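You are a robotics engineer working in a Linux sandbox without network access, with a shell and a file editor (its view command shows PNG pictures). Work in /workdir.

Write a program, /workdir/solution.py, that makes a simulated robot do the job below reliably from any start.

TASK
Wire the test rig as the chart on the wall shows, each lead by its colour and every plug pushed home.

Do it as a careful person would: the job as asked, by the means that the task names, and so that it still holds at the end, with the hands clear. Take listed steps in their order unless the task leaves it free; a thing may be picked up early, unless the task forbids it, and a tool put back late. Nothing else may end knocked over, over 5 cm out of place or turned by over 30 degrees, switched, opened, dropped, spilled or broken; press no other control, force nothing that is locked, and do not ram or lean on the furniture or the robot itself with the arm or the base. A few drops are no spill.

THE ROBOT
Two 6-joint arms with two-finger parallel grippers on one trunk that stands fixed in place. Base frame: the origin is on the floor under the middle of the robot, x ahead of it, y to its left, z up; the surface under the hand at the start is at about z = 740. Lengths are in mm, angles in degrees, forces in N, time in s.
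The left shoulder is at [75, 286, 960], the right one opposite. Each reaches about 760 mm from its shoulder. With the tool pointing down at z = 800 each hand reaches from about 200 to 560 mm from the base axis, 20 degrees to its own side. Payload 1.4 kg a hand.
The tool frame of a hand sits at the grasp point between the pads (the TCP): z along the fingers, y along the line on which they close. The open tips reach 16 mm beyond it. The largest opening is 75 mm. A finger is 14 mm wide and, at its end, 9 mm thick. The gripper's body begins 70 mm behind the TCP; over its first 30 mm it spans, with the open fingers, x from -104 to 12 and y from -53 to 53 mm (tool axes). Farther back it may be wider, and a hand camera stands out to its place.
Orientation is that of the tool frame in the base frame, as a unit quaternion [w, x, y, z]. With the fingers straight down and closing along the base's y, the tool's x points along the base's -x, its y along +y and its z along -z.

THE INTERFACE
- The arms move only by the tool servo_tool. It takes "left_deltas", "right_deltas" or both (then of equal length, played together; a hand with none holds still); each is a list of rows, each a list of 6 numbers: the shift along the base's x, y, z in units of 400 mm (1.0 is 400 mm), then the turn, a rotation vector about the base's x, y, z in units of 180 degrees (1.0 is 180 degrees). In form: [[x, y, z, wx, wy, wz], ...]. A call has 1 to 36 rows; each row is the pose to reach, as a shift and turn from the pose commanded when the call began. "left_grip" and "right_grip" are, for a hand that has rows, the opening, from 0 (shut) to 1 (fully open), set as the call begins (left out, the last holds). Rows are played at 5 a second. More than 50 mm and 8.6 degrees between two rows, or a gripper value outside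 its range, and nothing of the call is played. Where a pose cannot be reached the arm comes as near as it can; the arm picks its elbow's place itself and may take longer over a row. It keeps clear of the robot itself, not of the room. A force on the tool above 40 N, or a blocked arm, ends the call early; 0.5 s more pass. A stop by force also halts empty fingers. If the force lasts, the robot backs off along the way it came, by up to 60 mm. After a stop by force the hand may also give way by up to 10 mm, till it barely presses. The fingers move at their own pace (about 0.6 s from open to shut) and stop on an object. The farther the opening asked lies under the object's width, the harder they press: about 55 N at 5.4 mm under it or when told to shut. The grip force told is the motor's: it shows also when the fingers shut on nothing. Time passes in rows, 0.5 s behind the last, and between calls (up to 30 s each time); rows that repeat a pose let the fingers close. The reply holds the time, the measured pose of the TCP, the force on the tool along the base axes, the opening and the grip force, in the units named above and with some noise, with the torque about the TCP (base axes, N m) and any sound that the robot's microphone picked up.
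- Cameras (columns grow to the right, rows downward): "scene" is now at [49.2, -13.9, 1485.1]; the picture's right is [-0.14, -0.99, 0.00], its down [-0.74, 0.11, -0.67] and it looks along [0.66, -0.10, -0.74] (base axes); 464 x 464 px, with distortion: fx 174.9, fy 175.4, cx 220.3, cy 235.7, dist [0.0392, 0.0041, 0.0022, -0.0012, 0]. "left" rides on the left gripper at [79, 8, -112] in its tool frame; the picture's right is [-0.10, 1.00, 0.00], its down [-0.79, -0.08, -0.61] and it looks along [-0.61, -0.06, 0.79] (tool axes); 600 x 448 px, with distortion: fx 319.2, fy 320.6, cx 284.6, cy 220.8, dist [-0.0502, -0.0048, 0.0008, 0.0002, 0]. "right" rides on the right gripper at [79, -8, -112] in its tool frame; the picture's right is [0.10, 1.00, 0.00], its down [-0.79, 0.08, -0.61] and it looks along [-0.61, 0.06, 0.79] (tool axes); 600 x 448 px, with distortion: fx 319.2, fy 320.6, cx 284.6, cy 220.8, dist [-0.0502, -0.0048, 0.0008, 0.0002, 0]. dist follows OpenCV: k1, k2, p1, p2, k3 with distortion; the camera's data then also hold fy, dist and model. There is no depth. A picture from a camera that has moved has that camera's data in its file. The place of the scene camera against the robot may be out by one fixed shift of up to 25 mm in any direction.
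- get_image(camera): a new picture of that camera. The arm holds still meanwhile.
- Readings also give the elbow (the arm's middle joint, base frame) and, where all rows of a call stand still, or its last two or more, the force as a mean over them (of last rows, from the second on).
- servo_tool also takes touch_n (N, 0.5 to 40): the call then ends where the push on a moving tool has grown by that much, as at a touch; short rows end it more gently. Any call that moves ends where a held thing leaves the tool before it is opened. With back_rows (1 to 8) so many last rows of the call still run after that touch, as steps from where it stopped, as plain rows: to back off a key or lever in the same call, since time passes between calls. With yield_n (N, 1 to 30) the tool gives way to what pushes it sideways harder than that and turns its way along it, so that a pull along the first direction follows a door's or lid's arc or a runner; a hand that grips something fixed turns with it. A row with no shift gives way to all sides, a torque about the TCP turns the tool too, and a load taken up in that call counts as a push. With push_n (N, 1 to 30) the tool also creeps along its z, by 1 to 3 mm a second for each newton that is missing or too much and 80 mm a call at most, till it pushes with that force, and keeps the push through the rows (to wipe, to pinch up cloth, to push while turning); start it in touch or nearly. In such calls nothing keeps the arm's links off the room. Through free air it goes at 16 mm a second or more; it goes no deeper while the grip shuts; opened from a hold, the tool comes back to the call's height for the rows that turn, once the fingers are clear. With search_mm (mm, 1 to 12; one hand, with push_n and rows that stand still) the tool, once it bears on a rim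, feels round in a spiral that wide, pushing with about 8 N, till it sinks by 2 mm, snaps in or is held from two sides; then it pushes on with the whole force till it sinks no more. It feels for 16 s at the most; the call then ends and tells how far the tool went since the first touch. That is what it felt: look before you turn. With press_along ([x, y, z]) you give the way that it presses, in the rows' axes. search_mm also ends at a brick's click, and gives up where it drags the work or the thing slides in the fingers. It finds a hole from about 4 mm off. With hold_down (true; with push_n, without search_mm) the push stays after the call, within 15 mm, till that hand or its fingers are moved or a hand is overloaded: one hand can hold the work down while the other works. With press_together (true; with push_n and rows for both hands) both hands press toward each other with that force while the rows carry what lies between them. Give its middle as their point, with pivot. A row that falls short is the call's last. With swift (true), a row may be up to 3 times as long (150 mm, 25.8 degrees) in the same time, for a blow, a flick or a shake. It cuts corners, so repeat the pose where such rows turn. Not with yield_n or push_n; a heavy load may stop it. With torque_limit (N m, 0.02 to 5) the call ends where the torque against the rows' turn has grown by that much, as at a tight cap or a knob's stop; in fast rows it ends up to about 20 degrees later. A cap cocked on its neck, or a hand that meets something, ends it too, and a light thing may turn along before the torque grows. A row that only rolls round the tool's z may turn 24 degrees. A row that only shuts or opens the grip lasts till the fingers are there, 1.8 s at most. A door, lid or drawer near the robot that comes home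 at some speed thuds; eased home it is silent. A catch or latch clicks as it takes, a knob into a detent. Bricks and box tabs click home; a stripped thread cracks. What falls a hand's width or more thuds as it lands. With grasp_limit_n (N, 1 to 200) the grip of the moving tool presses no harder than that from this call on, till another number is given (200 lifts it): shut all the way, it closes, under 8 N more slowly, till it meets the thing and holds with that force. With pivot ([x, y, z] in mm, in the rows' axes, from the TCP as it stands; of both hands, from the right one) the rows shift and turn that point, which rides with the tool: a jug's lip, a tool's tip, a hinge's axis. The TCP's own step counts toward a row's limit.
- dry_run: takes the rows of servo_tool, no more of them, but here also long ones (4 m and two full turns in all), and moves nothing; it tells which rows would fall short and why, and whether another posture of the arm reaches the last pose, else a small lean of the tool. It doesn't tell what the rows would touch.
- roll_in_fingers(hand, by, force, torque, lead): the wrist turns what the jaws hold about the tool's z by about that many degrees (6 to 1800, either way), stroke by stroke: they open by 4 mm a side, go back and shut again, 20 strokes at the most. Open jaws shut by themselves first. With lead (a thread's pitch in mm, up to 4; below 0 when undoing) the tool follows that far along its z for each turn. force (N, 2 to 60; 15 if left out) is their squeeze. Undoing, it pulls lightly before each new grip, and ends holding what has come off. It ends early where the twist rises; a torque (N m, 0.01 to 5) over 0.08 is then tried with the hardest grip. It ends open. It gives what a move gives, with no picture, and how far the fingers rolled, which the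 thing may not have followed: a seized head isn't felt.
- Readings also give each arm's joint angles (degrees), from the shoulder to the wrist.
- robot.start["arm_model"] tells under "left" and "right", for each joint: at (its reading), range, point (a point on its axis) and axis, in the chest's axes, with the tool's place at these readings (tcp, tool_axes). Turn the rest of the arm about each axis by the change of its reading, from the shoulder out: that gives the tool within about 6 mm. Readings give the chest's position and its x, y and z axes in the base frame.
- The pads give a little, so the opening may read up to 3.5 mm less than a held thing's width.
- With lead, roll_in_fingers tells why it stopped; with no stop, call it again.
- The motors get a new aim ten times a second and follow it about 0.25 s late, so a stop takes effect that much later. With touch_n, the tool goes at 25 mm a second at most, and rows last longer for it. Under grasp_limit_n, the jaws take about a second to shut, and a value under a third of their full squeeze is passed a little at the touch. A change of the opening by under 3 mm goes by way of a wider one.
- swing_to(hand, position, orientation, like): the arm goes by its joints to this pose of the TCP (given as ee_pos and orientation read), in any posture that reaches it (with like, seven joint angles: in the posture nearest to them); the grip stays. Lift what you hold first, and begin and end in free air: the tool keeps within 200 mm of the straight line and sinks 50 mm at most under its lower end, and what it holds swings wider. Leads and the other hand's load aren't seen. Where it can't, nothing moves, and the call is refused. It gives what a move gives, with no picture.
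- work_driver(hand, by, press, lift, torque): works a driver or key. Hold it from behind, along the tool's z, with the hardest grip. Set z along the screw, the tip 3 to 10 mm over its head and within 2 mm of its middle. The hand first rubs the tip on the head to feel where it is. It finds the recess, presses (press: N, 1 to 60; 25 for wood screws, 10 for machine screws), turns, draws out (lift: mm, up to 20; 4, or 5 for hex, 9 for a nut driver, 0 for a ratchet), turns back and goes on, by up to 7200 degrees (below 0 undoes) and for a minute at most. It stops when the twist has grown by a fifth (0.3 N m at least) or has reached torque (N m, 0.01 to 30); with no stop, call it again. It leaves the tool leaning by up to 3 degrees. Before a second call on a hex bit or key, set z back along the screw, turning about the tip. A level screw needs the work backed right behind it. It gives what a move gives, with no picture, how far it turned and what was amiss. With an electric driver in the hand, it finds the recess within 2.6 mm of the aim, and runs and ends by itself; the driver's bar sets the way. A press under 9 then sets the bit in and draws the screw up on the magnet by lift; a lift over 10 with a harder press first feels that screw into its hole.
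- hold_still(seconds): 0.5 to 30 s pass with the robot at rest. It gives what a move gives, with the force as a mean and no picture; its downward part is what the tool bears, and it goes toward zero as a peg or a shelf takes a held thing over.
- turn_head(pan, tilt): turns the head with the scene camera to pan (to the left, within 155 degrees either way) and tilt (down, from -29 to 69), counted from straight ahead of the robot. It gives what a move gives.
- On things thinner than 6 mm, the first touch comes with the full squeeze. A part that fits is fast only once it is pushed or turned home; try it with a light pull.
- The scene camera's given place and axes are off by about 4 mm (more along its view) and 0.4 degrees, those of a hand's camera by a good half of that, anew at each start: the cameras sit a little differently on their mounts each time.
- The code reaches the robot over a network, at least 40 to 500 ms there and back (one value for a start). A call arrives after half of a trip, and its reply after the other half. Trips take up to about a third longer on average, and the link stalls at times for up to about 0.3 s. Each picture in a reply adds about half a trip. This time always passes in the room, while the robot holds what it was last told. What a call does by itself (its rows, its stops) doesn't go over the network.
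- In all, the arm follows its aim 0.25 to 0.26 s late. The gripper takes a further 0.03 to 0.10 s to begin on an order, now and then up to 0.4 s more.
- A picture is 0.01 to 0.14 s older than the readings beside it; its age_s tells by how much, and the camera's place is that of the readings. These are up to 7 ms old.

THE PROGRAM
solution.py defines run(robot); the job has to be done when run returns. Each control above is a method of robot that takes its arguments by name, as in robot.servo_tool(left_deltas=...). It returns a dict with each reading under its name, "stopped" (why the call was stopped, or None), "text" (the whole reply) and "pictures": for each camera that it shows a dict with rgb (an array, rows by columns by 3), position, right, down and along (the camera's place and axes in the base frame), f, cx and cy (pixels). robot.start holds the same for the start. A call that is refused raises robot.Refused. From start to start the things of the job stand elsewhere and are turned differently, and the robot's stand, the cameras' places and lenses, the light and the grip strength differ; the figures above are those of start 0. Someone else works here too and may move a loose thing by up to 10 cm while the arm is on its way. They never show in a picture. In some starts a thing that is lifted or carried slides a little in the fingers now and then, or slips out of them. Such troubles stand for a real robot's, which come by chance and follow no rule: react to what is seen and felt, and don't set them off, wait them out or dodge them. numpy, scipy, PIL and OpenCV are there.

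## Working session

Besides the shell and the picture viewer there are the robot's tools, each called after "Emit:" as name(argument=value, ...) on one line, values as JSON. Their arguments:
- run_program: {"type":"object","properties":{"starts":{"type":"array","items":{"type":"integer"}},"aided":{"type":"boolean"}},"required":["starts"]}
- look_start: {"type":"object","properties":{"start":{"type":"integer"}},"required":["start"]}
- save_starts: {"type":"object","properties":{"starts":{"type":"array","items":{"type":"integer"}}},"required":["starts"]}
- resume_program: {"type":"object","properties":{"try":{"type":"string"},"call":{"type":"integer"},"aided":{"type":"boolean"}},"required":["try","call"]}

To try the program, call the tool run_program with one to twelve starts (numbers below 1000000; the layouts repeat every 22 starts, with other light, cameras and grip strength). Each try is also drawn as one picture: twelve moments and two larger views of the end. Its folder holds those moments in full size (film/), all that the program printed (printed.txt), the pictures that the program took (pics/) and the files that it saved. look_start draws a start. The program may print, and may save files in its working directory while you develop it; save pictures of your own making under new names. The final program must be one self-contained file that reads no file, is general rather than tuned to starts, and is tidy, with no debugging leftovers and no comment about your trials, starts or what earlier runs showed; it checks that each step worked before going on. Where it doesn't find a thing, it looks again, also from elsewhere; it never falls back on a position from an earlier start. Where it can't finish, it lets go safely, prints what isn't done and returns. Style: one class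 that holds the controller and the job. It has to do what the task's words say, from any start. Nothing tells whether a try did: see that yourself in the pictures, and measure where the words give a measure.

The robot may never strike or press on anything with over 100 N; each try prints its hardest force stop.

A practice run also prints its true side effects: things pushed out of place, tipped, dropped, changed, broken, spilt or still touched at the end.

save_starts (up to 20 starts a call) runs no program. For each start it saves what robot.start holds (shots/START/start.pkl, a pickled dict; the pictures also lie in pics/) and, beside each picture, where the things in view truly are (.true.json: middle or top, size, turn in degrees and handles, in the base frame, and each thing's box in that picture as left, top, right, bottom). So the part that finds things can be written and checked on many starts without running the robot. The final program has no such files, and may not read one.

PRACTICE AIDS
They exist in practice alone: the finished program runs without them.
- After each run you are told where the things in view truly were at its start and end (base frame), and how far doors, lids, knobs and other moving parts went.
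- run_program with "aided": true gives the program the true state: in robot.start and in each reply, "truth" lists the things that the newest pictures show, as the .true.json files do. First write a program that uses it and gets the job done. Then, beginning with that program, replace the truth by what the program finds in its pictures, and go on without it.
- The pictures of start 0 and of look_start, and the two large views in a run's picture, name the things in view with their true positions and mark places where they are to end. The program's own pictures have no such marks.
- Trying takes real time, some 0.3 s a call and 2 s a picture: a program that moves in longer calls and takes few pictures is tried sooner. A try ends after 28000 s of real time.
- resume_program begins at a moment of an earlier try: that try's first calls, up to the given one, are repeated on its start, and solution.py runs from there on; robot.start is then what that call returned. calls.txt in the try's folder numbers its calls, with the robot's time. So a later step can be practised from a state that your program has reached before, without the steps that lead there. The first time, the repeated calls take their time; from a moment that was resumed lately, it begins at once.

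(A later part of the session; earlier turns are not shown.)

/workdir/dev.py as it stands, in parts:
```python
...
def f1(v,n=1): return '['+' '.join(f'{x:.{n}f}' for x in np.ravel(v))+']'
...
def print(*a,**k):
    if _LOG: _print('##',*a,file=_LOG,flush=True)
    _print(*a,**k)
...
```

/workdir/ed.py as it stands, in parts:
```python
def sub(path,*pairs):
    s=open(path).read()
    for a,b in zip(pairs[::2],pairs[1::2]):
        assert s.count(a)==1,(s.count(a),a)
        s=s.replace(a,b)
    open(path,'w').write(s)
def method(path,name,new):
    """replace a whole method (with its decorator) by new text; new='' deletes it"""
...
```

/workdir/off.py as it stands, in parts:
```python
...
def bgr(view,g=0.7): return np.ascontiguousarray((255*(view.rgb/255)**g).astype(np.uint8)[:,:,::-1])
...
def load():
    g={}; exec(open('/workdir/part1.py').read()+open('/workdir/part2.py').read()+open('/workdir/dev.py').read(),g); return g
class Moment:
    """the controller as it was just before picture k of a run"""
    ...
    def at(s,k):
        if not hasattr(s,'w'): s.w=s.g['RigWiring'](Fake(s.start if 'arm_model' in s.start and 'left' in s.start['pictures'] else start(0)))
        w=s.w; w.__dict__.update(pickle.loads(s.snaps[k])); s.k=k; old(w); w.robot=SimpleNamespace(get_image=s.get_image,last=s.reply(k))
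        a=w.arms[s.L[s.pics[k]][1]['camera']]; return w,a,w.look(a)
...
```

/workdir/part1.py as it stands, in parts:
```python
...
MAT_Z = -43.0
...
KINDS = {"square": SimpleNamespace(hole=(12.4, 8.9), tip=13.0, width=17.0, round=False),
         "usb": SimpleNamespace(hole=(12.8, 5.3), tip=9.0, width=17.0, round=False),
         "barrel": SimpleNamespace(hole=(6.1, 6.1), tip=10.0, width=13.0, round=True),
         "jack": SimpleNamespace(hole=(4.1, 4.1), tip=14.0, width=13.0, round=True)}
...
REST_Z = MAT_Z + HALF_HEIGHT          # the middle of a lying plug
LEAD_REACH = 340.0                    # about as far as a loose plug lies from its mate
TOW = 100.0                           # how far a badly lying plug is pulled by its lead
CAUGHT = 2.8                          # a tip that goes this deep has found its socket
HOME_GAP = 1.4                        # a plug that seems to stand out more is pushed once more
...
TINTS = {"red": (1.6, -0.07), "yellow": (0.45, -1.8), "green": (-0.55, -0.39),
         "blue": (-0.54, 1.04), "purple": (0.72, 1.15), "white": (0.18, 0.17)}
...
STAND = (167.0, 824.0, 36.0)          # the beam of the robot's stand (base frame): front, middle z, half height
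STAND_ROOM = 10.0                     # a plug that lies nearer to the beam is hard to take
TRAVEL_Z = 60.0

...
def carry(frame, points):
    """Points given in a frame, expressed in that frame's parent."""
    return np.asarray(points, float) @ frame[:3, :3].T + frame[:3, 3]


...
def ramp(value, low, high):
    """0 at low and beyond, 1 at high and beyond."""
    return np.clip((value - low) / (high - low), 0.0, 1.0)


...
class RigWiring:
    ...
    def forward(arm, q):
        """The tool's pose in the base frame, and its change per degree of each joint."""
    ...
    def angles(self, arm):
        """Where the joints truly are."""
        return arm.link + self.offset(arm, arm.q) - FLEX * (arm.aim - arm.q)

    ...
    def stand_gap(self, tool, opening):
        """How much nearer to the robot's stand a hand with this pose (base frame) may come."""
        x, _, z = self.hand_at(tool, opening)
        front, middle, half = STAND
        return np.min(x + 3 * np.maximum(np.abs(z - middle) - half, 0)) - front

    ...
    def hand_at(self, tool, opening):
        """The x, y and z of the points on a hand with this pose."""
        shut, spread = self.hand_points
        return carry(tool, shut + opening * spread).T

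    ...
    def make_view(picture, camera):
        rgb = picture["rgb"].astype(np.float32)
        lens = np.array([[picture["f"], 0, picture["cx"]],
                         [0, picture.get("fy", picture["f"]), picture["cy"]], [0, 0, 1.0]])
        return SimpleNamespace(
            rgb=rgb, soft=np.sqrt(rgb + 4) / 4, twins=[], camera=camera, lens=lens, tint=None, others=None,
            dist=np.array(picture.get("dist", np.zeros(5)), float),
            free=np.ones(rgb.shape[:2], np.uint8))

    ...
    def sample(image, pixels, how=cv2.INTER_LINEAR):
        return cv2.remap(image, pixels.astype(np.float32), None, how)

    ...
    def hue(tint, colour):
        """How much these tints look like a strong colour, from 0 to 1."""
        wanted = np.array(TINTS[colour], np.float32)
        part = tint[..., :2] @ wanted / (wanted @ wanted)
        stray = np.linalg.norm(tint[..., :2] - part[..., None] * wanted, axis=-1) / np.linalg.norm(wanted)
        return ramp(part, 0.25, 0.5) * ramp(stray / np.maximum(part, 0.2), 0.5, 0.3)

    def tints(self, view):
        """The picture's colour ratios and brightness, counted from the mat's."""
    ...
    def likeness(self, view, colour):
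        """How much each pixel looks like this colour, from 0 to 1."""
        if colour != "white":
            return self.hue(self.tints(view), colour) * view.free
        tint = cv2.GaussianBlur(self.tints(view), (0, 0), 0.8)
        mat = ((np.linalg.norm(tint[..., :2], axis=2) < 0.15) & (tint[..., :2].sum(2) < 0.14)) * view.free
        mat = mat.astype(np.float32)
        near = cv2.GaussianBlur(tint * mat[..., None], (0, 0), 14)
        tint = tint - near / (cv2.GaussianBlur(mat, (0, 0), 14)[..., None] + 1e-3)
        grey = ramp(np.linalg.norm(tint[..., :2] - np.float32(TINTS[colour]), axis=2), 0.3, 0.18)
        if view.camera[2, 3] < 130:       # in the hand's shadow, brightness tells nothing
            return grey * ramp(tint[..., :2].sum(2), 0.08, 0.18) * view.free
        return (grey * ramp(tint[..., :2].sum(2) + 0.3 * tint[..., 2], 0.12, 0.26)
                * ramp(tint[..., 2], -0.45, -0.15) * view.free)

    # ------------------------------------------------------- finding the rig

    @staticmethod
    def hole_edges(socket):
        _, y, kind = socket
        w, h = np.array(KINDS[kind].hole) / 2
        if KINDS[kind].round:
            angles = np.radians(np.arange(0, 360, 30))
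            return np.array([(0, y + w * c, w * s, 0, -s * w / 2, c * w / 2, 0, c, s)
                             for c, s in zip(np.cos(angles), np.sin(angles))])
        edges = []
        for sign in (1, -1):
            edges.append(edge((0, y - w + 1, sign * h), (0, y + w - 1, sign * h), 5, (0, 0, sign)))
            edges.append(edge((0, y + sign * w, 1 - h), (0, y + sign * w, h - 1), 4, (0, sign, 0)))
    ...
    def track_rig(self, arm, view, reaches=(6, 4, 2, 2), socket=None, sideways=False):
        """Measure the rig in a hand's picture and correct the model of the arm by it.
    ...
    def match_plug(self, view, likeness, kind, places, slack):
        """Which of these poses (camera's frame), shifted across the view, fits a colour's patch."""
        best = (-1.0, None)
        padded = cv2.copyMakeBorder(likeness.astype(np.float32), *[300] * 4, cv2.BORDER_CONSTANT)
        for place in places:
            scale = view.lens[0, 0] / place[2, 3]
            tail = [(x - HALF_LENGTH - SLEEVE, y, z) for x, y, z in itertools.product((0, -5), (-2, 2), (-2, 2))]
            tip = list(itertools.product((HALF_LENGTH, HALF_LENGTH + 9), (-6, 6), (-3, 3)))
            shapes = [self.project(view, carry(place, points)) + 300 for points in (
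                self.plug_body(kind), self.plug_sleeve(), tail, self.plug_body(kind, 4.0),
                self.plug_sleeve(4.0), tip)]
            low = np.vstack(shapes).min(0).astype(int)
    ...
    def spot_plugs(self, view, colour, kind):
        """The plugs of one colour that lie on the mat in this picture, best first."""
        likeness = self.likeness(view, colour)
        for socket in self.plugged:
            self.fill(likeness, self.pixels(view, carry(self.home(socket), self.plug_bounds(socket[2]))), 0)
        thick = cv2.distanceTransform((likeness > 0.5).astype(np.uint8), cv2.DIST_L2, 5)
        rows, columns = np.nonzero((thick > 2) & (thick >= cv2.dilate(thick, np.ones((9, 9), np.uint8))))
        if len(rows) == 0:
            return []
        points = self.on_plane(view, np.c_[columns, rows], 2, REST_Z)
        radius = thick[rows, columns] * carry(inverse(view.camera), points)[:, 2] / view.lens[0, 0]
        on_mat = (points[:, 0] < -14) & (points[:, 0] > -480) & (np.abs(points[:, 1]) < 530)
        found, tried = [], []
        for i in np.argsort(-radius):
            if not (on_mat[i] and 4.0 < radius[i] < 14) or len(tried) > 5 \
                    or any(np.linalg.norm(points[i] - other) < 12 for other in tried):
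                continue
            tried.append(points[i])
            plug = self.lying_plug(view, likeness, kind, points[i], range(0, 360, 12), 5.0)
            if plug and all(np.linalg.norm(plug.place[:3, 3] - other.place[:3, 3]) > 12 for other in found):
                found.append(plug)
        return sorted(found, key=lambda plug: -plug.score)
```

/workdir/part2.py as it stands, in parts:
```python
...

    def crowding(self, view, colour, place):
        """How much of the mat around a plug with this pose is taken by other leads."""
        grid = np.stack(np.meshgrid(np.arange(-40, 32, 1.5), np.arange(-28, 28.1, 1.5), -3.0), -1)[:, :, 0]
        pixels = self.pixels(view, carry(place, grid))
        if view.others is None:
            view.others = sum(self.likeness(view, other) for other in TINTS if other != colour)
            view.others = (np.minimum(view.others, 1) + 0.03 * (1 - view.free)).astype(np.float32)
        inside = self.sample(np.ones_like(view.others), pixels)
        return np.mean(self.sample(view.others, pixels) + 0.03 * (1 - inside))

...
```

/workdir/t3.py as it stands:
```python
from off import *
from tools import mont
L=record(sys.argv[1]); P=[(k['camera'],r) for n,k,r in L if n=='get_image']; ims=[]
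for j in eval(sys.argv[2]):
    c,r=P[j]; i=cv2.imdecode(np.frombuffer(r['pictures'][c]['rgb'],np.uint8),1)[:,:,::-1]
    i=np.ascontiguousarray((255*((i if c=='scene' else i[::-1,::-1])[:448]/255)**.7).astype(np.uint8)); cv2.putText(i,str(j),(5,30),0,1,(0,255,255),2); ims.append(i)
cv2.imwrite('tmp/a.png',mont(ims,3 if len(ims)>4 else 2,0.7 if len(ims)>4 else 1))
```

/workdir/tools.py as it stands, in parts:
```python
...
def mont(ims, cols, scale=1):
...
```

View /workdir/tmp/a.png

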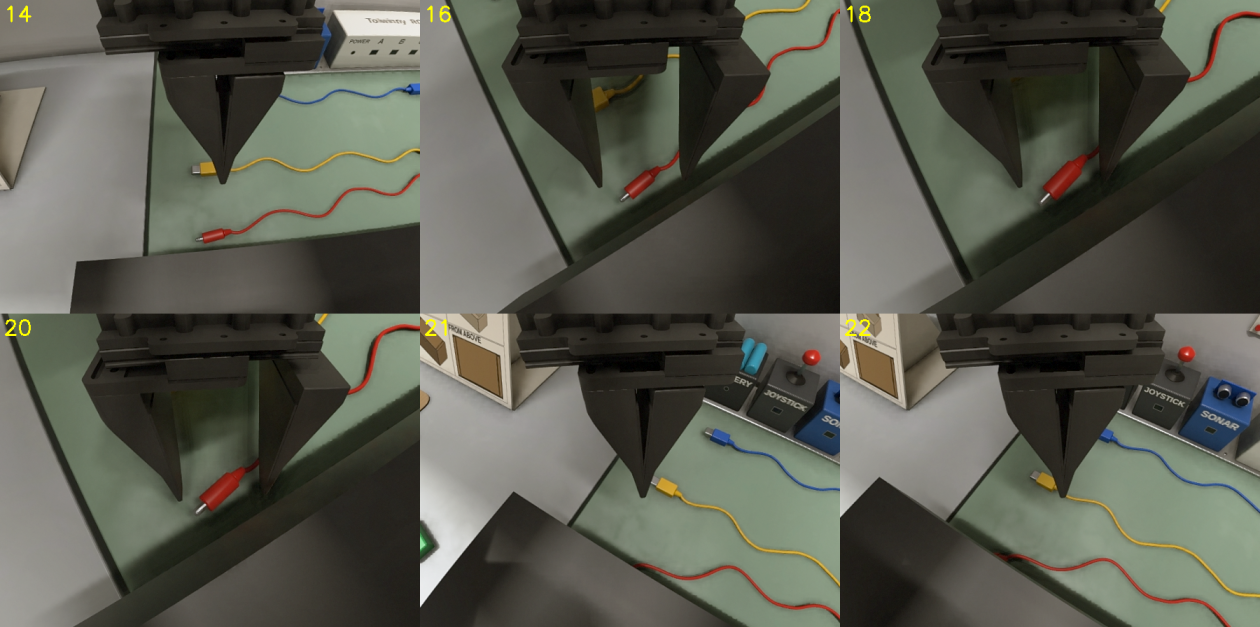

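View /workdir/runs/030_start55/film.png

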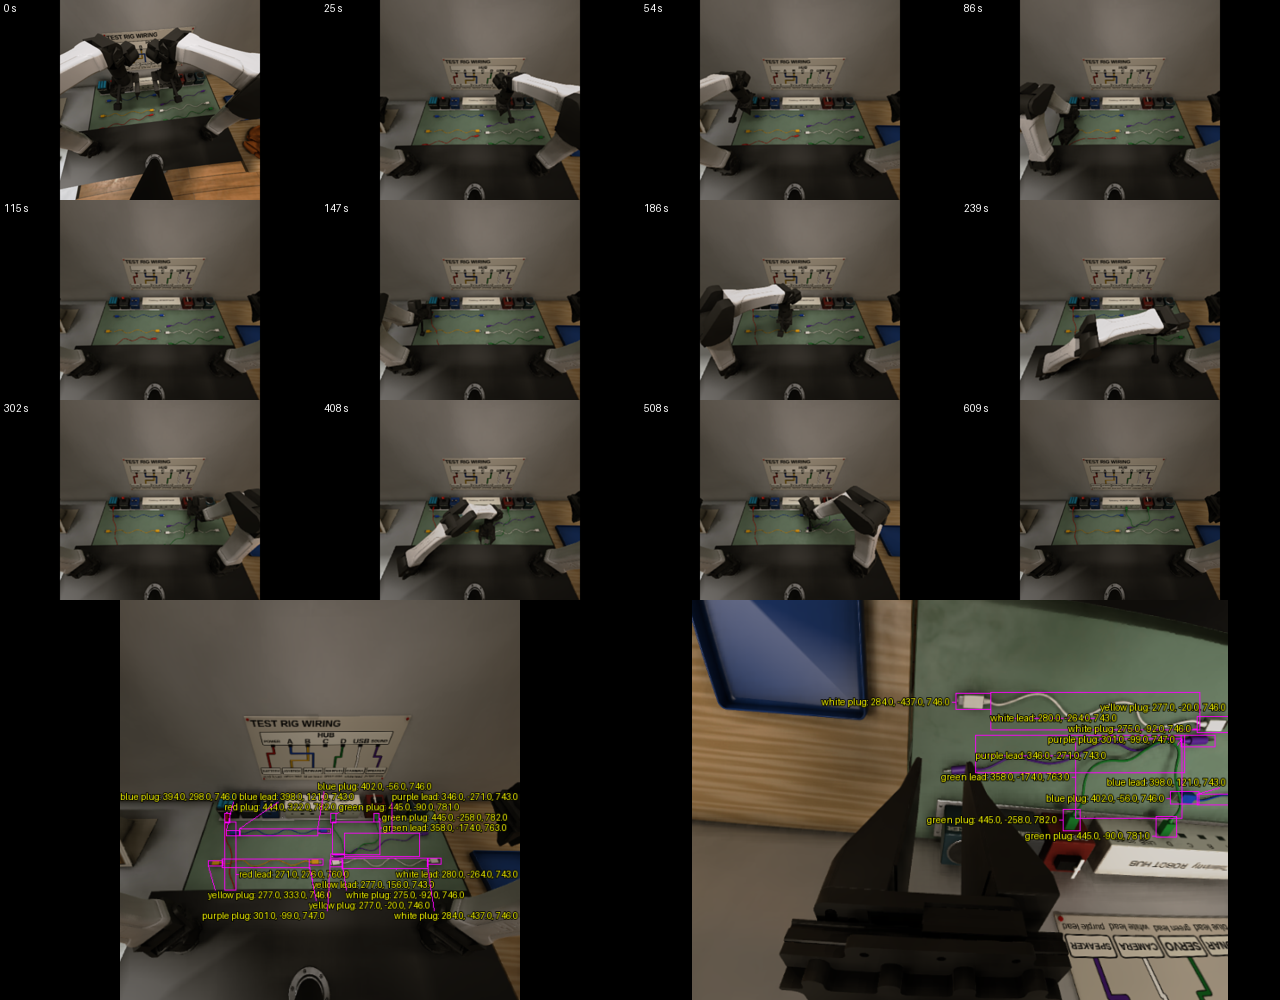

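```bash
cd /workdir && cat > t60.py <<'E'
from off import *
g=load(); run=sys.argv[1]; M=Moment(run,g); f1=g['f1']
for k in eval(sys.argv[2]):
    w,a,v=M.at(k)
    i=M.pics[k]; r=[x[2] for x in M.L[:i] if a.hand+'_ee_pos' in x[2]][-1]
    T=w.forward(a,w.angles(a))[0]; C=a.command; R=w.forward(a,a.q)[0]
    x,y,z=w.hand_at(T,a.opening); 
    d=np.maximum(x-167,np.abs(z-824)-36); j=np.argmin(d); jl=np.argmin(np.where(w.hand_points[0][:,2]<-20,z,1e9))
    print(k,'q',f1(a.q,0),'q-aim',f1(a.q-a.aim),'R-C',f1(g['difference'](R,C)),'F',f1(r[a.hand+'_ft_force']),'gapT %.1f gapC %.1f'%(w.stand_gap(T,a.opening),w.stand_gap(C,a.opening)),'near',f1(w.hand_points[0][j],0),f1([x[j],z[j]],0),'low',f1(w.hand_points[0][jl],0),round(z[jl]), [l for l in r['text'].split('\n') if 'short' in l or 'clear' in l])
print(w.arms['left'].limits)
E
python t60.py 030_start50 "[16,17,18,19,20,22,27,36,38,40,55,71,88,92]"; python t60.py 030_start55 "[17,18,20,69,70,72,74,83]"
```

```text
16 q [34 22 134 43 98 -16] q-aim [0.1 -0.3 -0.4 0.3 -0.3 0.4] R-C [1.4 -2.6 1.5 -0.4 -0.3 0.4] F [-0.1 1.2 1.7] gapT -8.4 gapC 5.8 near [6 -6 6] [159 799] low [-44 17 -25] 805 []
17 q [32 30 136 34 97 -14] q-aim [-0.1 -0.4 0.2 0.4 0.4 -0.6] R-C [-0.2 2.1 1.8 0.2 0.2 -0.6] F [-0.8 -0.1 0.4] gapT -10.9 gapC 6.4 near [7 -20 -32] [156 798] low [-44 17 -25] 769 []
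18 q [32 32 135 34 97 -13] q-aim [-0.2 -2.0 0.2 3.9 0.1 0.0] R-C [-6.6 5.3 12.9 1.2 1.7 0.2] F [-1.1 -0.2 10.6] gapT -9.4 gapC 12.5 near [7 -22 -38] [159 801] low [-94 -25 -50] 766 []
19 q [32 31 135 35 97 -13] q-aim [0.2 0.3 0.7 2.1 0.9 -0.5] R-C [-10.5 9.0 4.1 2.2 2.3 -0.9] F [-0.7 -0.2 -1.2] gapT -9.2 gapC 17.1 near [7 -20 -32] [158 797] low [-94 25 -50] 767 []
20 q [32 33 134 35 97 -12] q-aim [0.5 -2.2 -0.2 5.3 0.8 0.1] R-C [-7.5 5.6 16.9 2.2 2.1 -0.7] F [-2.5 -1.2 15.0] gapT -7.5 gapC 7.3 near [7 -20 -32] [160 796] low [-94 25 -50] 764 []
22 q [31 34 132 37 97 -12] q-aim [0.8 -2.7 -0.4 7.1 1.0 -0.0] R-C [-9.9 6.7 22.3 2.9 3.0 -1.2] F [-2.1 -3.6 16.3] gapT -6.4 gapC 0.1 near [7 -20 -32] [161 796] low [-94 25 -50] 763 []
27 q [36 31 135 34 99 -16] q-aim [-0.1 -1.9 -0.0 4.0 0.5 0.2] R-C [-5.0 5.6 13.1 1.6 1.3 0.1] F [-2.2 0.9 11.7] gapT -9.2 gapC 10.1 near [7 -22 -38] [158 801] low [-94 -25 -50] 765 []
36 q [57 50 96 59 91 0] q-aim [-0.3 -1.4 -0.4 1.3 -0.3 0.2] R-C [2.3 2.3 9.4 0.5 -0.1 -0.6] F [-1.3 -1.0 4.5] gapT 1.5 gapC 7.5 near [8 25 -50] [169 808] low [-44 -17 -25] 764 []
38 q [56 50 95 60 90 1] q-aim [0.2 -1.7 -0.8 1.9 0.2 -0.6] R-C [2.5 3.9 12.7 0.6 -0.3 0.8] F [0.2 0.2 5.1] gapT 4.2 gapC 11.8 near [8 25 -50] [171 809] low [-44 -17 -25] 764 []
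40 q [56 51 94 60 90 1] q-aim [0.3 -2.0 -0.5 2.4 -0.0 -0.6] R-C [0.6 2.4 15.4 0.3 0.1 0.8] F [-1.1 -1.7 7.8] gapT 6.6 gapC 15.9 near [7 20 -32] [174 792] low [-44 -17 -25] 763 []
55 q [-57 30 123 27 91 14] q-aim [-0.1 -1.1 0.3 0.3 0.4 0.4] R-C [-1.0 -0.7 4.5 -0.6 0.1 -0.5] F [-1.2 0.1 1.2] gapT 11.5 gapC 7.7 near [-16 -54 -65] [179 821] low [-44 17 -25] 782 []
71 q [22 21 147 19 77 63] q-aim [0.5 -0.9 -0.4 1.1 0.4 0.3] R-C [1.5 1.3 3.3 -0.3 -0.3 0.2] F [0.6 -1.5 5.5] gapT -2.1 gapC -0.0 near [8 -25 -50] [165 808] low [-44 17 -25] 770 []
88 q [39 28 133 29 94 -10] q-aim [-0.2 -1.8 -0.3 1.9 -0.3 0.3] R-C [0.6 -1.0 8.5 -0.3 -0.0 0.5] F [-1.7 -0.1 7.8] gapT 12.8 gapC 7.2 near [8 -25 -50] [180 810] low [-44 17 -25] 772 []
92 q [39 29 131 30 93 -8] q-aim [0.6 -2.7 -0.6 3.3 0.2 -0.4] R-C [0.6 -2.2 14.1 0.1 -0.1 -1.1] F [-0.6 0.3 13.2] gapT 17.9 gapC -0.0 near [60 -15 -106] [179 877] low [-44 17 -25] 771 []
[[-148.  -88.    2.  -88.    2. -118.]
 [ 173.  118.  175.   88.  178.  118.]]
17 q [5 30 136 42 99 -19] q-aim [-0.2 -0.4 -0.2 0.6 0.2 -0.2] R-C [0.9 1.1 2.4 0.1 -0.0 -0.0] F [-0.2 1.1 1.6] gapT 17.9 gapC 4.6 near [7 -9 -3] [182 775] low [-44 17 -25] 773 []
18 q [5 32 135 40 99 -19] q-aim [-0.2 -0.9 0.2 1.8 -0.5 -0.1] R-C [-4.6 -0.4 6.1 -0.4 1.1 0.2] F [-0.8 1.1 4.9] gapT 22.1 gapC 16.2 near [7 -12 -12] [185 774] low [-44 17 -25] 763 []
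20 q [5 32 135 40 99 -18] q-aim [-0.2 -1.4 -0.0 2.7 -0.5 -0.3] R-C [-4.6 -0.5 9.1 -0.5 1.4 0.2] F [0.1 2.0 8.3] gapT 20.8 gapC 14.9 near [7 -12 -12] [184 773] low [-44 17 -25] 762 []
69 q [57 61 70 69 71 46] q-aim [-0.2 -0.4 -0.9 0.8 0.3 -0.7] R-C [4.1 -1.4 5.3 -0.6 -0.5 -0.5] F [0.2 0.4 0.8] gapT 21.2 gapC 14.6 near [7 -9 -3] [181 772] low [-44 17 -25] 771 []
70 q [57 62 70 68 71 46] q-aim [0.1 -1.2 -0.5 1.4 -0.1 -0.5] R-C [0.5 -2.1 11.3 -0.6 -0.1 -0.5] F [-1.2 0.1 3.3] gapT 24.8 gapC 28.1 near [7 -12 -12] [185 773] low [-44 17 -25] 763 []
72 q [57 62 70 68 71 47] q-aim [-0.3 -1.9 -0.4 1.8 -0.4 -0.9] R-C [2.6 -1.5 16.3 -1.0 0.2 -0.3] F [-0.6 2.4 4.8] gapT 25.8 gapC 27.8 near [7 -12 -12] [186 773] low [-44 17 -25] 763 []
74 q [57 64 66 71 71 47] q-aim [-0.5 -1.9 0.1 3.5 -0.6 -0.7] R-C [-1.2 5.8 19.0 0.8 1.5 0.0] F [-3.1 7.3 5.1] gapT 27.2 gapC 31.5 near [7 -12 -12] [187 773] low [-44 -17 -25] 762 []
83 q [57 63 68 67 69 51] q-aim [0.0 -2.0 -0.1 2.4 -1.6 -0.5] R-C [-3.3 -2.3 19.7 -0.9 1.4 0.1] F [-3.0 5.1 5.3] gapT 28.0 gapC 37.2 near [60 15 -106] [185 880] low [-44 17 -25] 761 []
[[-148.  -88.    2.  -88.    2. -118.]
 [ 173.  118.  175.   88.  178.  118.]]
```

```bash
cd /workdir && python t3.py 030_start50 "[16,18,22,36,71,92]"
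```

```text
(no output)
```

View /workdir/tmp/a.png

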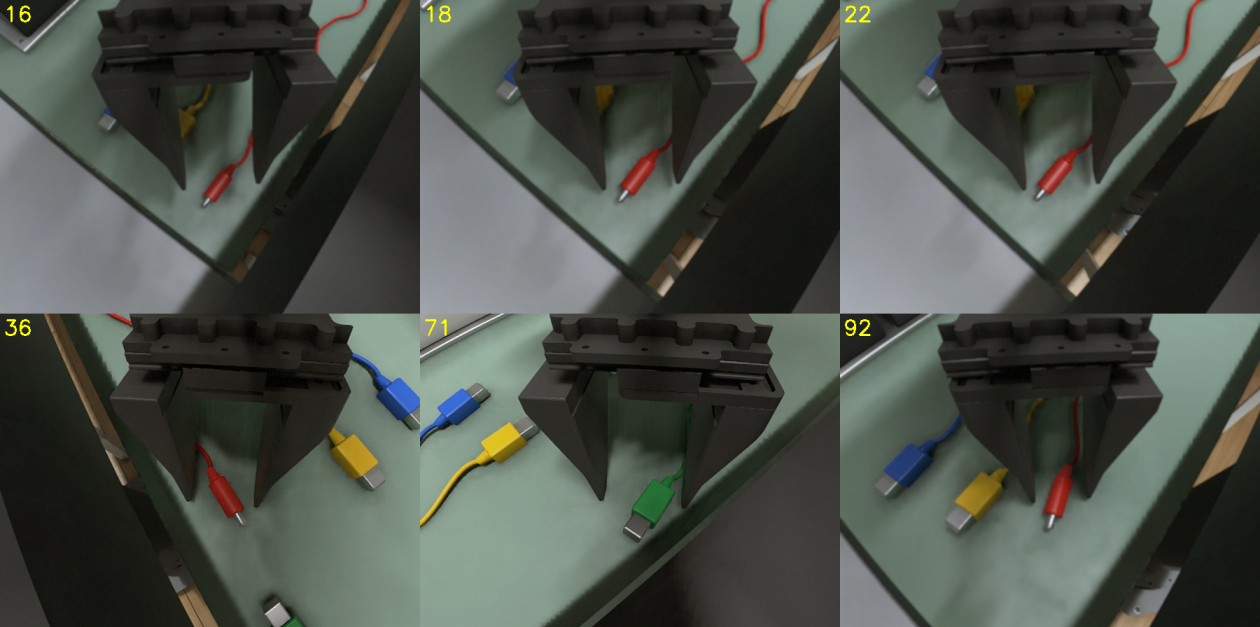

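```bash
cd /workdir && for r in 54 60 63 59; do echo "#### $r"; grep -v -E "push|rig |trimmed|before|inspect|heard|chart|base" runs/030_start$r/log.txt | cut -c1-150 | sed 's/np.float64//g' | awk -v r=$r '(r==54&&NR>35)||(r==60&&NR>95)||(r==63&&NR>75)||(r==59&&NR>25)' | head -70; done
```

```text
#### 54
 152/ 51   held 0.95 73 [0.1 0.7 -2.2]
 161/ 52 ===== white CAMERA clock 323.1 real 299
 163/ 53 seen white [-39 -307] [('[-36 -311]', -85, (1.06))]
 163/ 53 turning white
## white plug for CAMERA: the white plug is out of reach
 167/ 54 ===== white CAMERA clock 334.6 real 308
 169/ 55 seen white [-36 -311] [('[-36 -310]', -85, (1.07)), ('[-108 31]', 109, (0.9))]
 169/ 55 turning white
## white plug for CAMERA: the white plug is out of reach
 173/ 56 ===== white USB clock 345.4 real 316
 175/ 57 seen white [-108 31] [('[-108 27]', 109, (1.08))]
 175/ 57 taking white right [-4 -45 -9]
 177/ 58   hover [-109.5 28.9 -36.4] 108 0.96 0.78
 179/ 59   at 14 [-110.1 28.4 -35.2] 109 0.7 miss [0.4 1.9 12.7]
 181/ 60   at 0 [-110.0 27.3 -35.0] 110 0.76 miss [1.1 1.4 -0.3]
 182/ 60   width 15.8 49.5
 188/ 62   held 0.74 63 [0.1 1.4 1.6]
 197/ 63 ===== white CAMERA clock 394.9 real 359
 205/ 67 seen white [-36 -310] [('[-31 -332]', -63, (1.07))]
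 205/ 67 turning white
## white plug for CAMERA: the white plug is out of reach
## left [('white', ('CAMERA', -290.3, 'usb'))]
## clock 430.1 calls 210 pics 69 real 381
#### 60
 271/ 84   hover [-150.5 -207.7 -36.7] -32 1.14 0.92
 273/ 85   at 14 [-150.7 -207.8 -36.1] -31 0.89 miss [0.5 -1.2 13.5]
 275/ 86   at 0 [-150.5 -207.5 -36.4] -31 0.74 miss [-0.0 -0.0 0.7]
 276/ 86   width 15.7 53.5
 283/ 87 seen green [-150 -118] [('[-205 -3]', 1, (1.2)), ('[-151 -119]', -8, (1.14))]
 283/ 87 turning green
 285/ 88   with right hold [0 15 0] to [-150 -208] -40
 287/ 89   hover [-150.4 -118.5 -36.8] -7 1.15 0.97
 289/ 90   at 14 [-150.5 -119.4 -36.8] -6 0.88 miss [0.5 -0.4 13.8]
 291/ 91   at 0 [-150.0 -118.8 -37.1] -6 0.85 miss [-0.3 -0.1 0.0]
 292/ 91   width 15.7 53.8
 299/ 92 seen green [-150 -208] [('[-203 3]', 25, (1.17)), ('[-153 -207]', -32, (1.16))]
 299/ 92 turning green
 301/ 93   with right hold [0 0 0] to [-150 -118] -40
 303/ 94   hover [-152.0 -206.9 -37.0] -31 1.11 0.82
 305/ 95   at 14 [-152.0 -206.6 -37.0] -31 0.99 miss [-1.4 -0.3 13.5]
 307/ 96   at 0 [-153.1 -206.6 -35.9] -31 0.86 miss [-1.1 0.4 -1.4]
 308/ 96   width 15.5 54.4
## green plug for SERVO: the green plug does not come to lie well
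 315/ 96 ===== green D clock 627.5 real 533
 317/ 97 seen green [-203 3] [('[-150 -122]', -12, (1.16)), ('[-203 8]', 4, (1.13))]
 317/ 97 turning green
 319/ 98   with right hold [0 0 0] to [-120 -70] 60
 321/ 99   hover [-203.0 8.2 -36.6] 5 1.08 0.81
 323/100   at 14 [-203.1 8.3 -36.5] 4 0.81 miss [-0.0 0.1 13.9]
 325/101   at 0 [-202.5 8.5 -37.2] 4 0.77 miss [-0.3 0.3 0.7]
 326/101   width 15.6 53.4
 332/102 seen green [-120 -70] [('[-136 -146]', 70, (1.1)), ('[-120 -72]', 27, (1.1))]
 332/102 taking green right [4 -45 9]
 334/103   hover [-119.3 -71.9 -36.5] 28 1.06 0.82
 336/104   at 14 [-120.3 -72.4 -35.3] 28 0.88 miss [-0.6 -1.4 10.7]
 338/105   at 0 [-120.7 -72.9 -35.5] 28 0.87 miss [-0.8 0.3 -1.3]
 339/105   width 15.7 53.7
 344/107   held 0.95 73 [-0.3 1.0 0.7]
 355/108 ===== green SERVO clock 705.7 real 594
 363/112 seen green [-136 -146] [('[-136 -146]', 70, (1.11))]
 363/112 turning green
 365/113   with right hold [0 15 0] to [-150 -208] -40
 367/114   hover [-137.2 -145.8 -36.4] 71 1.12 0.83
 369/115   at 14 [-137.0 -145.2 -36.2] 71 0.59 miss [-0.4 1.3 13.2]
 371/116   at 0 [-136.1 -145.0 -36.2] 71 0.43 miss [-1.1 0.8 11.8]
 373/117   at 12 [-134.5 -145.1 -36.3] 70 0.61 miss [-3.1 3.9 12.0]
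 375/118   at 0 [-136.3 -143.8 -36.4] 70 0.5 miss [-2.8 0.1 11.7]
 377/119   at 12 [-134.7 -143.9 -36.2] 70 0.6 miss [-3.9 3.8 11.5]
 379/120   at 0 [-135.2 -144.3 -34.2] 70 0.63 miss [-4.7 3.9 9.0]
## green plug for SERVO: the fingers did not get around the green plug
## left [('green', ('SERVO', -208.5, 'square'))]
## clock 761.7 calls 382 pics 121 real 635
#### 63
#### 59
 112/ 34 ===== white USB clock 212.6 real 200
 114/ 35 seen white [-141 -46] [('[-141 -45]', -95, (0.78))]
 114/ 35 taking white left [0 -45 0]
 117/ 36   hover [-141.1 -45.4 -36.6] -95 0.78 0.84
 119/ 37   at 14 [-142.2 -45.8 -35.5] -98 0.67 miss [-1.1 1.1 12.8]
 121/ 38   at 0 [-141.6 -45.6 -35.0] -98 0.78 miss [-0.7 1.2 -0.2]
 122/ 38   width 15.6 59.3
 128/ 40   held 0.92 72 [0.3 0.3 0.6]
 128/ 40   again [-12.4 1.5 -2.1]
 142/ 43   held 0.75 64 [-0.0 -0.2 19.2]
## white plug for USB: the white plug does not sit right in the fingers
 149/ 43 ===== white USB clock 291.1 real 306
 152/ 44 seen white [-90 -79] [('[-85 -83]', -161, (0.8))]
 152/ 44 turning white
## white plug for USB: the white plug is out of reach
 156/ 45 ===== white USB clock 312.0 real 323
 164/ 49 seen white [-85 -83] [('[-82 -84]', -153, (0.9))]
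 164/ 49 turning white
## white plug for USB: the white plug is out of reach
## left [('white', ('USB', -80.0, 'usb'))]
## clock 351.4 calls 169 pics 51 real 351
```

```bash
cd /workdir && grep -E "=====|##|with|seen|width" runs/030_start60/log.txt | sed 's/np.float64//g' | cut -c1-130 | sed -n 22,60p; echo; grep -E -A40 "===== green SERVO" runs/030_start63/log.txt | grep -E "=====|##|with|seen|width|hover" | sed 's/np.float64//g' | cut -c1-130;  python t3.py 030_start59 "[35,36,38,40,44,49]"; cp tmp/a.png tmp/b.png; python t3.py 030_start54 "[53,55,67]"; cp tmp/a.png tmp/c.png
```

```text
 171/ 53   with right hold [0 0 0] to [-150 -118] -40
 178/ 56   width 15.6 53.6
 185/ 57 seen green [-150 -118] [('[-210 -38]', -8, (1.13)), ('[-150 -121]', -2, (1.09))]
 187/ 58   with right hold [0 0 0] to [-150 -208] -40
 194/ 61   width 15.7 54.0
 201/ 62 seen green [-150 -208] [('[-151 -209]', -23, (1.16)), ('[-206 -31]', 16, (1.15))]
 203/ 63   with right hold [0 0 0] to [-150 -118] -40
 210/ 66   width 15.7 54.2
 217/ 67 seen green [-150 -118] [('[-207 -25]', -4, (1.12)), ('[-151 -119]', -1, (1.11))]
 219/ 68   with right hold [0 0 0] to [-150 -208] -40
 226/ 71   width 15.5 54.3
## green plug for SERVO: the green plug does not come to lie well
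 233/ 71 ===== green SERVO clock 471.2 real 410
 235/ 72 seen green [-150 -208] [('[-152 -208]', -27, (1.13)), ('[-205 -19]', 19, (1.1))]
 237/ 73   with right hold [0 0 0] to [-150 -118] -40
 244/ 76   width 15.7 53.9
 251/ 77 seen green [-150 -118] [('[-206 -14]', -1, (1.19)), ('[-150 -119]', -7, (1.14))]
 253/ 78   with right hold [0 15 0] to [-150 -208] -40
 260/ 81   width 15.6 53.9
 267/ 82 seen green [-150 -208] [('[-204 -8]', 22, (1.18)), ('[-151 -207]', -30, (1.11))]
 269/ 83   with right hold [0 0 0] to [-150 -118] -40
 276/ 86   width 15.7 53.5
 283/ 87 seen green [-150 -118] [('[-205 -3]', 1, (1.2)), ('[-151 -119]', -8, (1.14))]
 285/ 88   with right hold [0 15 0] to [-150 -208] -40
 292/ 91   width 15.7 53.8
 299/ 92 seen green [-150 -208] [('[-203 3]', 25, (1.17)), ('[-153 -207]', -32, (1.16))]
 301/ 93   with right hold [0 0 0] to [-150 -118] -40
 308/ 96   width 15.5 54.4
## green plug for SERVO: the green plug does not come to lie well
 315/ 96 ===== green D clock 627.5 real 533
 317/ 97 seen green [-203 3] [('[-150 -122]', -12, (1.16)), ('[-203 8]', 4, (1.13))]
 319/ 98   with right hold [0 0 0] to [-120 -70] 60
 326/101   width 15.6 53.4
 332/102 seen green [-120 -70] [('[-136 -146]', 70, (1.1)), ('[-120 -72]', 27, (1.1))]
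 339/105   width 15.7 53.7
 355/108 ===== green SERVO clock 705.7 real 594
 363/112 seen green [-136 -146] [('[-136 -146]', 70, (1.11))]
 365/113   with right hold [0 15 0] to [-150 -208] -40
## green plug for SERVO: the fingers did not get around the green plug

 152/ 43 ===== green SERVO clock 327.9 real 286
 154/ 44 seen green [-268 -382] [('[-268 -381]', -96, (1.06)), ('[-208 -34]', 73, (0.9))]
 156/ 45   with right hold [-31 10 142] to [-90 -118] -40
 158/ 46   hover [-270.5 -379.0 -38.2] -100 1.09 0.91
 167/ 50   width 15.7 49.8
 173/ 51 seen green [-90 -118] [('[-72 -142]', -73, (1.17))]
 175/ 52   hover [-72.3 -143.5 -35.8] -72 1.07 0.76
 180/ 54   width 15.6 50.4
 197/ 57 ===== green D clock 420.8 real 367
 199/ 58 seen green [-208 -34] [('[-272 -8]', 127, (1.07))]
 201/ 59   with left hold [19 6 -144] to [-150 -40] 40
## green plug for D: the green plug is not where it was seen
 206/ 60 ===== green D clock 443.8 real 380
 209/ 61 seen green [-272 -8] [('[-271 -7]', 129, (1.02))]
 211/ 62   with left hold [19 6 -144] to [-150 -40] 40
## green plug for D: the green plug is not where it was seen
 216/ 63 ===== green D clock 472.1 real 396
```

View /workdir/tmp/b.png

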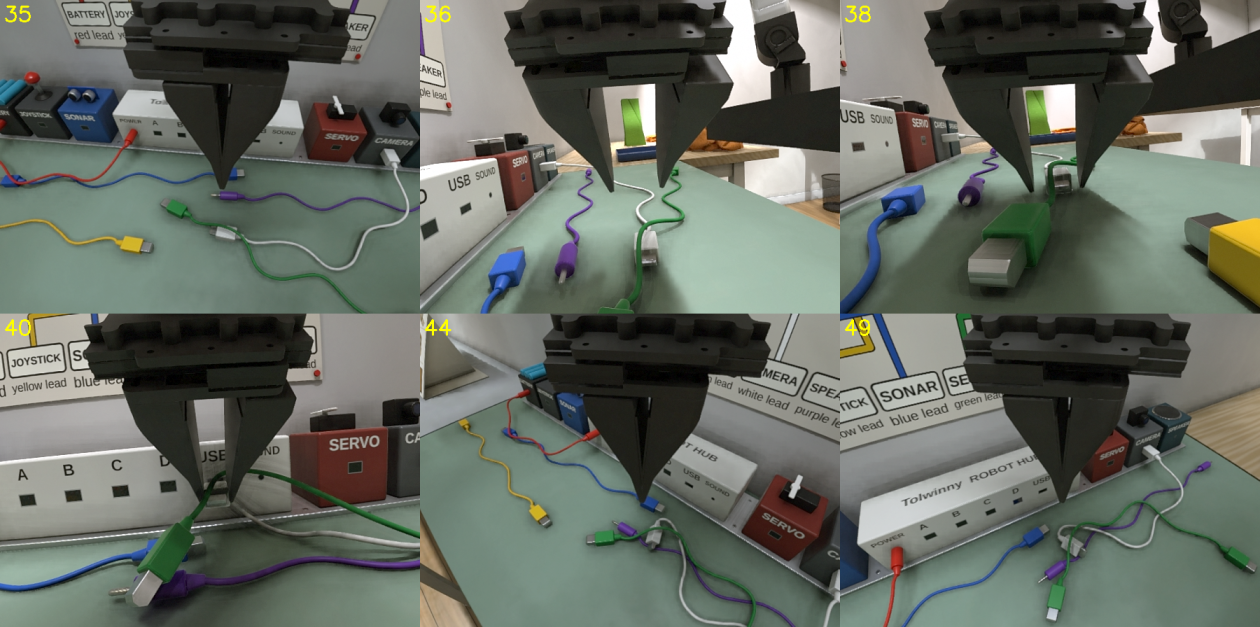

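View /workdir/tmp/c.png

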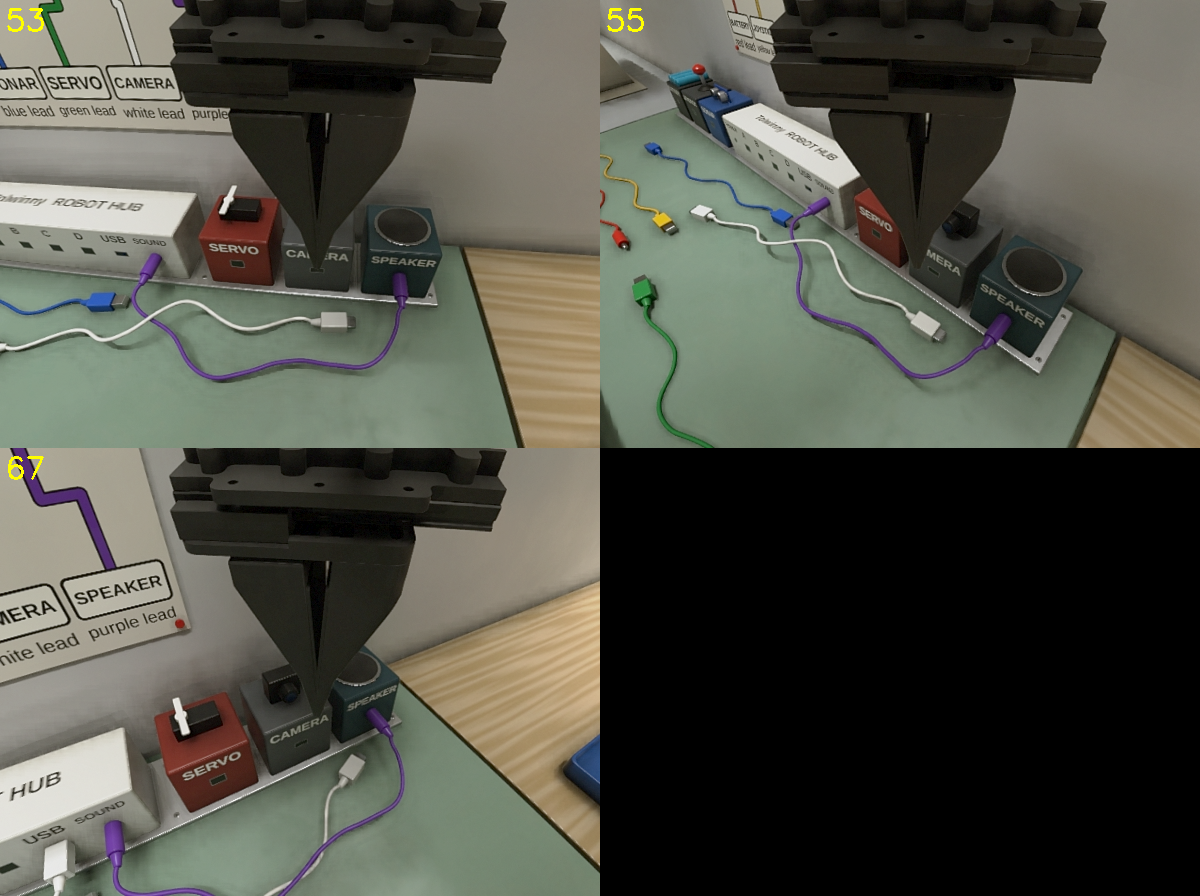

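```bash
cd /workdir && cp part1.py old/part1_030.py && cp part2.py old/part2_030.py && cat ed.py && cat > tmp/e1.py <<'E'
from ed import *
sub('part1.py',
'TOW = 100.0                           # how far a badly lying plug is pulled by its lead\n','',
'STAND_ROOM = 10.0                     # a plug that lies nearer to the beam is hard to take\n','',
'LEAD_REACH = 340.0 ','LEAD_Z = MAT_Z + 2.5                  # the middle of a lying lead\nLEAD_OPENING = 24.0\nHEMMED = 0.08                         # a plug with more of other leads around it cannot be gripped alone\nLEAD_REACH = 340.0 ',
'lens=lens, tint=None, others=None,','lens=lens, tint=None, colours={},',
'''        """How much each pixel looks like this colour, from 0 to 1."""
        if colour != "white":
            return self.hue(self.tints(view), colour) * view.free
        tint = cv2''','''        """How much each pixel looks like this colour, from 0 to 1."""
        if colour not in view.colours:
            likeness = self.whiteness(view) if colour == "white" else self.hue(self.tints(view), colour)
            view.colours[colour] = (likeness * view.free).astype(np.float32)
        return view.colours[colour]

    def whiteness(self, view):
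        """White is told from the mat right around it."""
        tint = cv2''',
'np.float32(TINTS[colour]), axis=2), 0.3, 0.18)','np.float32(TINTS["white"]), axis=2), 0.3, 0.18)',
'''0.08, 0.18) * view.free
        return (grey * ramp(tint[..., :2].sum(2) + 0.3 * tint[..., 2], 0.12, 0.26)
                * ramp(tint[..., 2], -0.45, -0.15) * view.free)
''','''0.08, 0.18)
        return (grey * ramp(tint[..., :2].sum(2) + 0.3 * tint[..., 2], 0.12, 0.26)
                * ramp(tint[..., 2], -0.45, -0.15))

    def clutter(self, view, colour):
        """How much each pixel looks like a lead of another colour."""
        if "not " + colour not in view.colours:
            others = sum(self.likeness(view, other) for other in TINTS if other != colour)
            view.colours["not " + colour] = np.clip(others - self.likeness(view, colour), 0, 1)
        return view.colours["not " + colour]

    def crowding(self, view, colour, place, back, front, side):
        """How much of the mat around a plug is taken by other leads. What is hidden counts a little."""
        grid = np.dstack(np.meshgrid(np.arange(back, front, 1.5), np.linspace(-side, side, 31), -2.0))
        pixels = self.pixels(view, carry(place, grid))
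        return np.mean(self.sample(self.clutter(view, colour), pixels) + 0.03 * (1 - self.sample(view.free, pixels)))
''',
'''        likeness = self.likeness(view, colour)
        for socket in self.plugged:''','''        likeness = self.likeness(view, colour).copy()
        for socket in self.plugged:''',
'''for other in found):
                found.append(plug)''','''for other in found):
                plug.hemmed = self.crowding(view, colour, plug.place, -16, 12, KINDS[kind].width / 2 + 8)
                found.append(plug)''',
'cv2.copyMakeBorder(likeness.astype(np.float32), ','cv2.copyMakeBorder(likeness, ',
)
method('part2.py','crowding','')
E
PYTHONPATH=. python tmp/e1.py; grep -n "crowding" part*.py
cat > t61.py <<'E'
from off import *
import re,glob
g=load(); f1=g['f1']
for run in sorted(glob.glob('runs/030_*')):
    run=run[5:]; M=Moment(run,g); out=[]
    for l in open(f'runs/{run}/log.txt'):
        m=re.match(r' *\d+/ *(\d+) seen (\w+) .*\(',l)
        if not m: continue
        k,c=int(m[1]),m[2]
        w,a,v=M.at(k); w.track_rig(a,v); kind={'red':'barrel','purple':'jack','white':'usb'}.get(c,'square')
        out+=[f'{k}{c[0]}:{p.hemmed:.2f}/{p.score:.2f}' for p in w.spot_plugs(v,c,kind)[:2] if p.hemmed>0.015 or p.score<0.9]
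        out+=['.']
    print(run,' '.join(out),flush=True)
E
python t61.py
```

```text
def sub(path,*pairs):
    s=open(path).read()
    for a,b in zip(pairs[::2],pairs[1::2]):
        assert s.count(a)==1,(s.count(a),a)
        s=s.replace(a,b)
    open(path,'w').write(s)
def method(path,name,new):
    """replace a whole method (with its decorator) by new text; new='' deletes it"""
    import re
    s=open(path).read()
    m=re.search(r'(    @staticmethod\n)?    def %s\(.*?(?=\n    @staticmethod|\n    def |\n    # ---|\Z)'%name,s,re.S)
    assert m,name
    s=s[:m.start()]+(new.strip('\n')+'\n' if new else '')+s[m.end()+(0 if new else 1):]
    open(path,'w').write(s)
part1.py:660:    def crowding(self, view, colour, place, back, front, side):
part1.py:969:                plug.hemmed = self.crowding(view, colour, plug.place, -16, 12, KINDS[kind].width / 2 + 8)
part2.py:187:                options.append((cost + (40 * self.crowding(view, colour, place) if view else 0), place))
030_start44 . . . . . .
030_start50 14r:0.02/1.04 . 23r:0.02/1.01 . . 41r:0.02/1.03 . . . . . . 93r:0.02/1.08 .
030_start54 14p:0.05/1.14 . 31p:0.05/1.10 . 32p:0.05/1.10 . 33p:0.06/1.12 . . 35p:0.07/0.84 . 36p:0.05/1.09 36p:0.04/1.07 . 43p:0.07/1.15 . . . . .
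030_start55 14r:0.04/1.17 . . . 26r:0.02/1.06 . . 28r:0.04/0.86 . 29r:0.04/0.88 . . 66g:0.08/1.06 . 75g:0.09/1.10 . .
030_start56 . . . . . .
030_start57 . . . 33g:0.00/0.84 . . . . .
030_start58 . . . . . . . . .
030_start59 . . 28w:0.01/0.62 . 35w:0.12/0.78 . 44w:0.14/0.80 . 49w:0.16/0.90 .
030_start60 . . . . . . . . . . . . . . . . 102g:0.04/1.10 . 112g:0.06/1.11 .
030_start63 . 21r:0.02/1.00 . 28p:0.04/1.14 . 35p:0.08/1.10 . 44g:0.00/0.90 . . 58g:0.04/1.07 . 61g:0.02/1.02 . 67g:0.02/1.04 .
030_start64 . . . . . . . . 70p:0.04/1.13 70p:0.04/0.97 . 77p:0.03/1.09 .
```

```bash
cd /workdir && cat > t62.py <<'E'
from off import *
from tools import mont
g=load(); ims=[]
for run,k,c in eval(sys.argv[1]):
    M=Moment(run,g); w,a,v=M.at(k); w.track_rig(a,v); kind={'red':'barrel','purple':'jack','white':'usb'}.get(c,'square')
    p=w.spot_plugs(v,c,kind)[0]
    grid=np.dstack(np.meshgrid(np.arange(-70,50,.5),np.arange(-35,35,.5),-2.0)); px=w.pixels(v,g['carry'](p.place,grid))
    i=w.sample(bgr(v),px); o=w.sample(w.clutter(v,c),px); l=w.sample(w.likeness(v,c),px)
    m=(255*np.dstack([0*o,l,o])).astype(np.uint8); cv2.putText(i,f'{run[-2:]} {k} {p.hemmed:.2f}',(3,14),0,.5,(0,255,255),1)
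    ims.append(np.vstack([i,m]))
cv2.imwrite('tmp/a.png',mont(ims,5,1))
E
python t62.py "[('030_start54',14,'purple'),('030_start54',43,'purple'),('030_start55',66,'green'),('030_start55',14,'red'),('030_start59',35,'white'),('030_start59',44,'white'),('030_start60',112,'green'),('030_start60',102,'green'),('030_start63',35,'purple'),('030_start63',58,'green')]"
```

```text
(no output)
```

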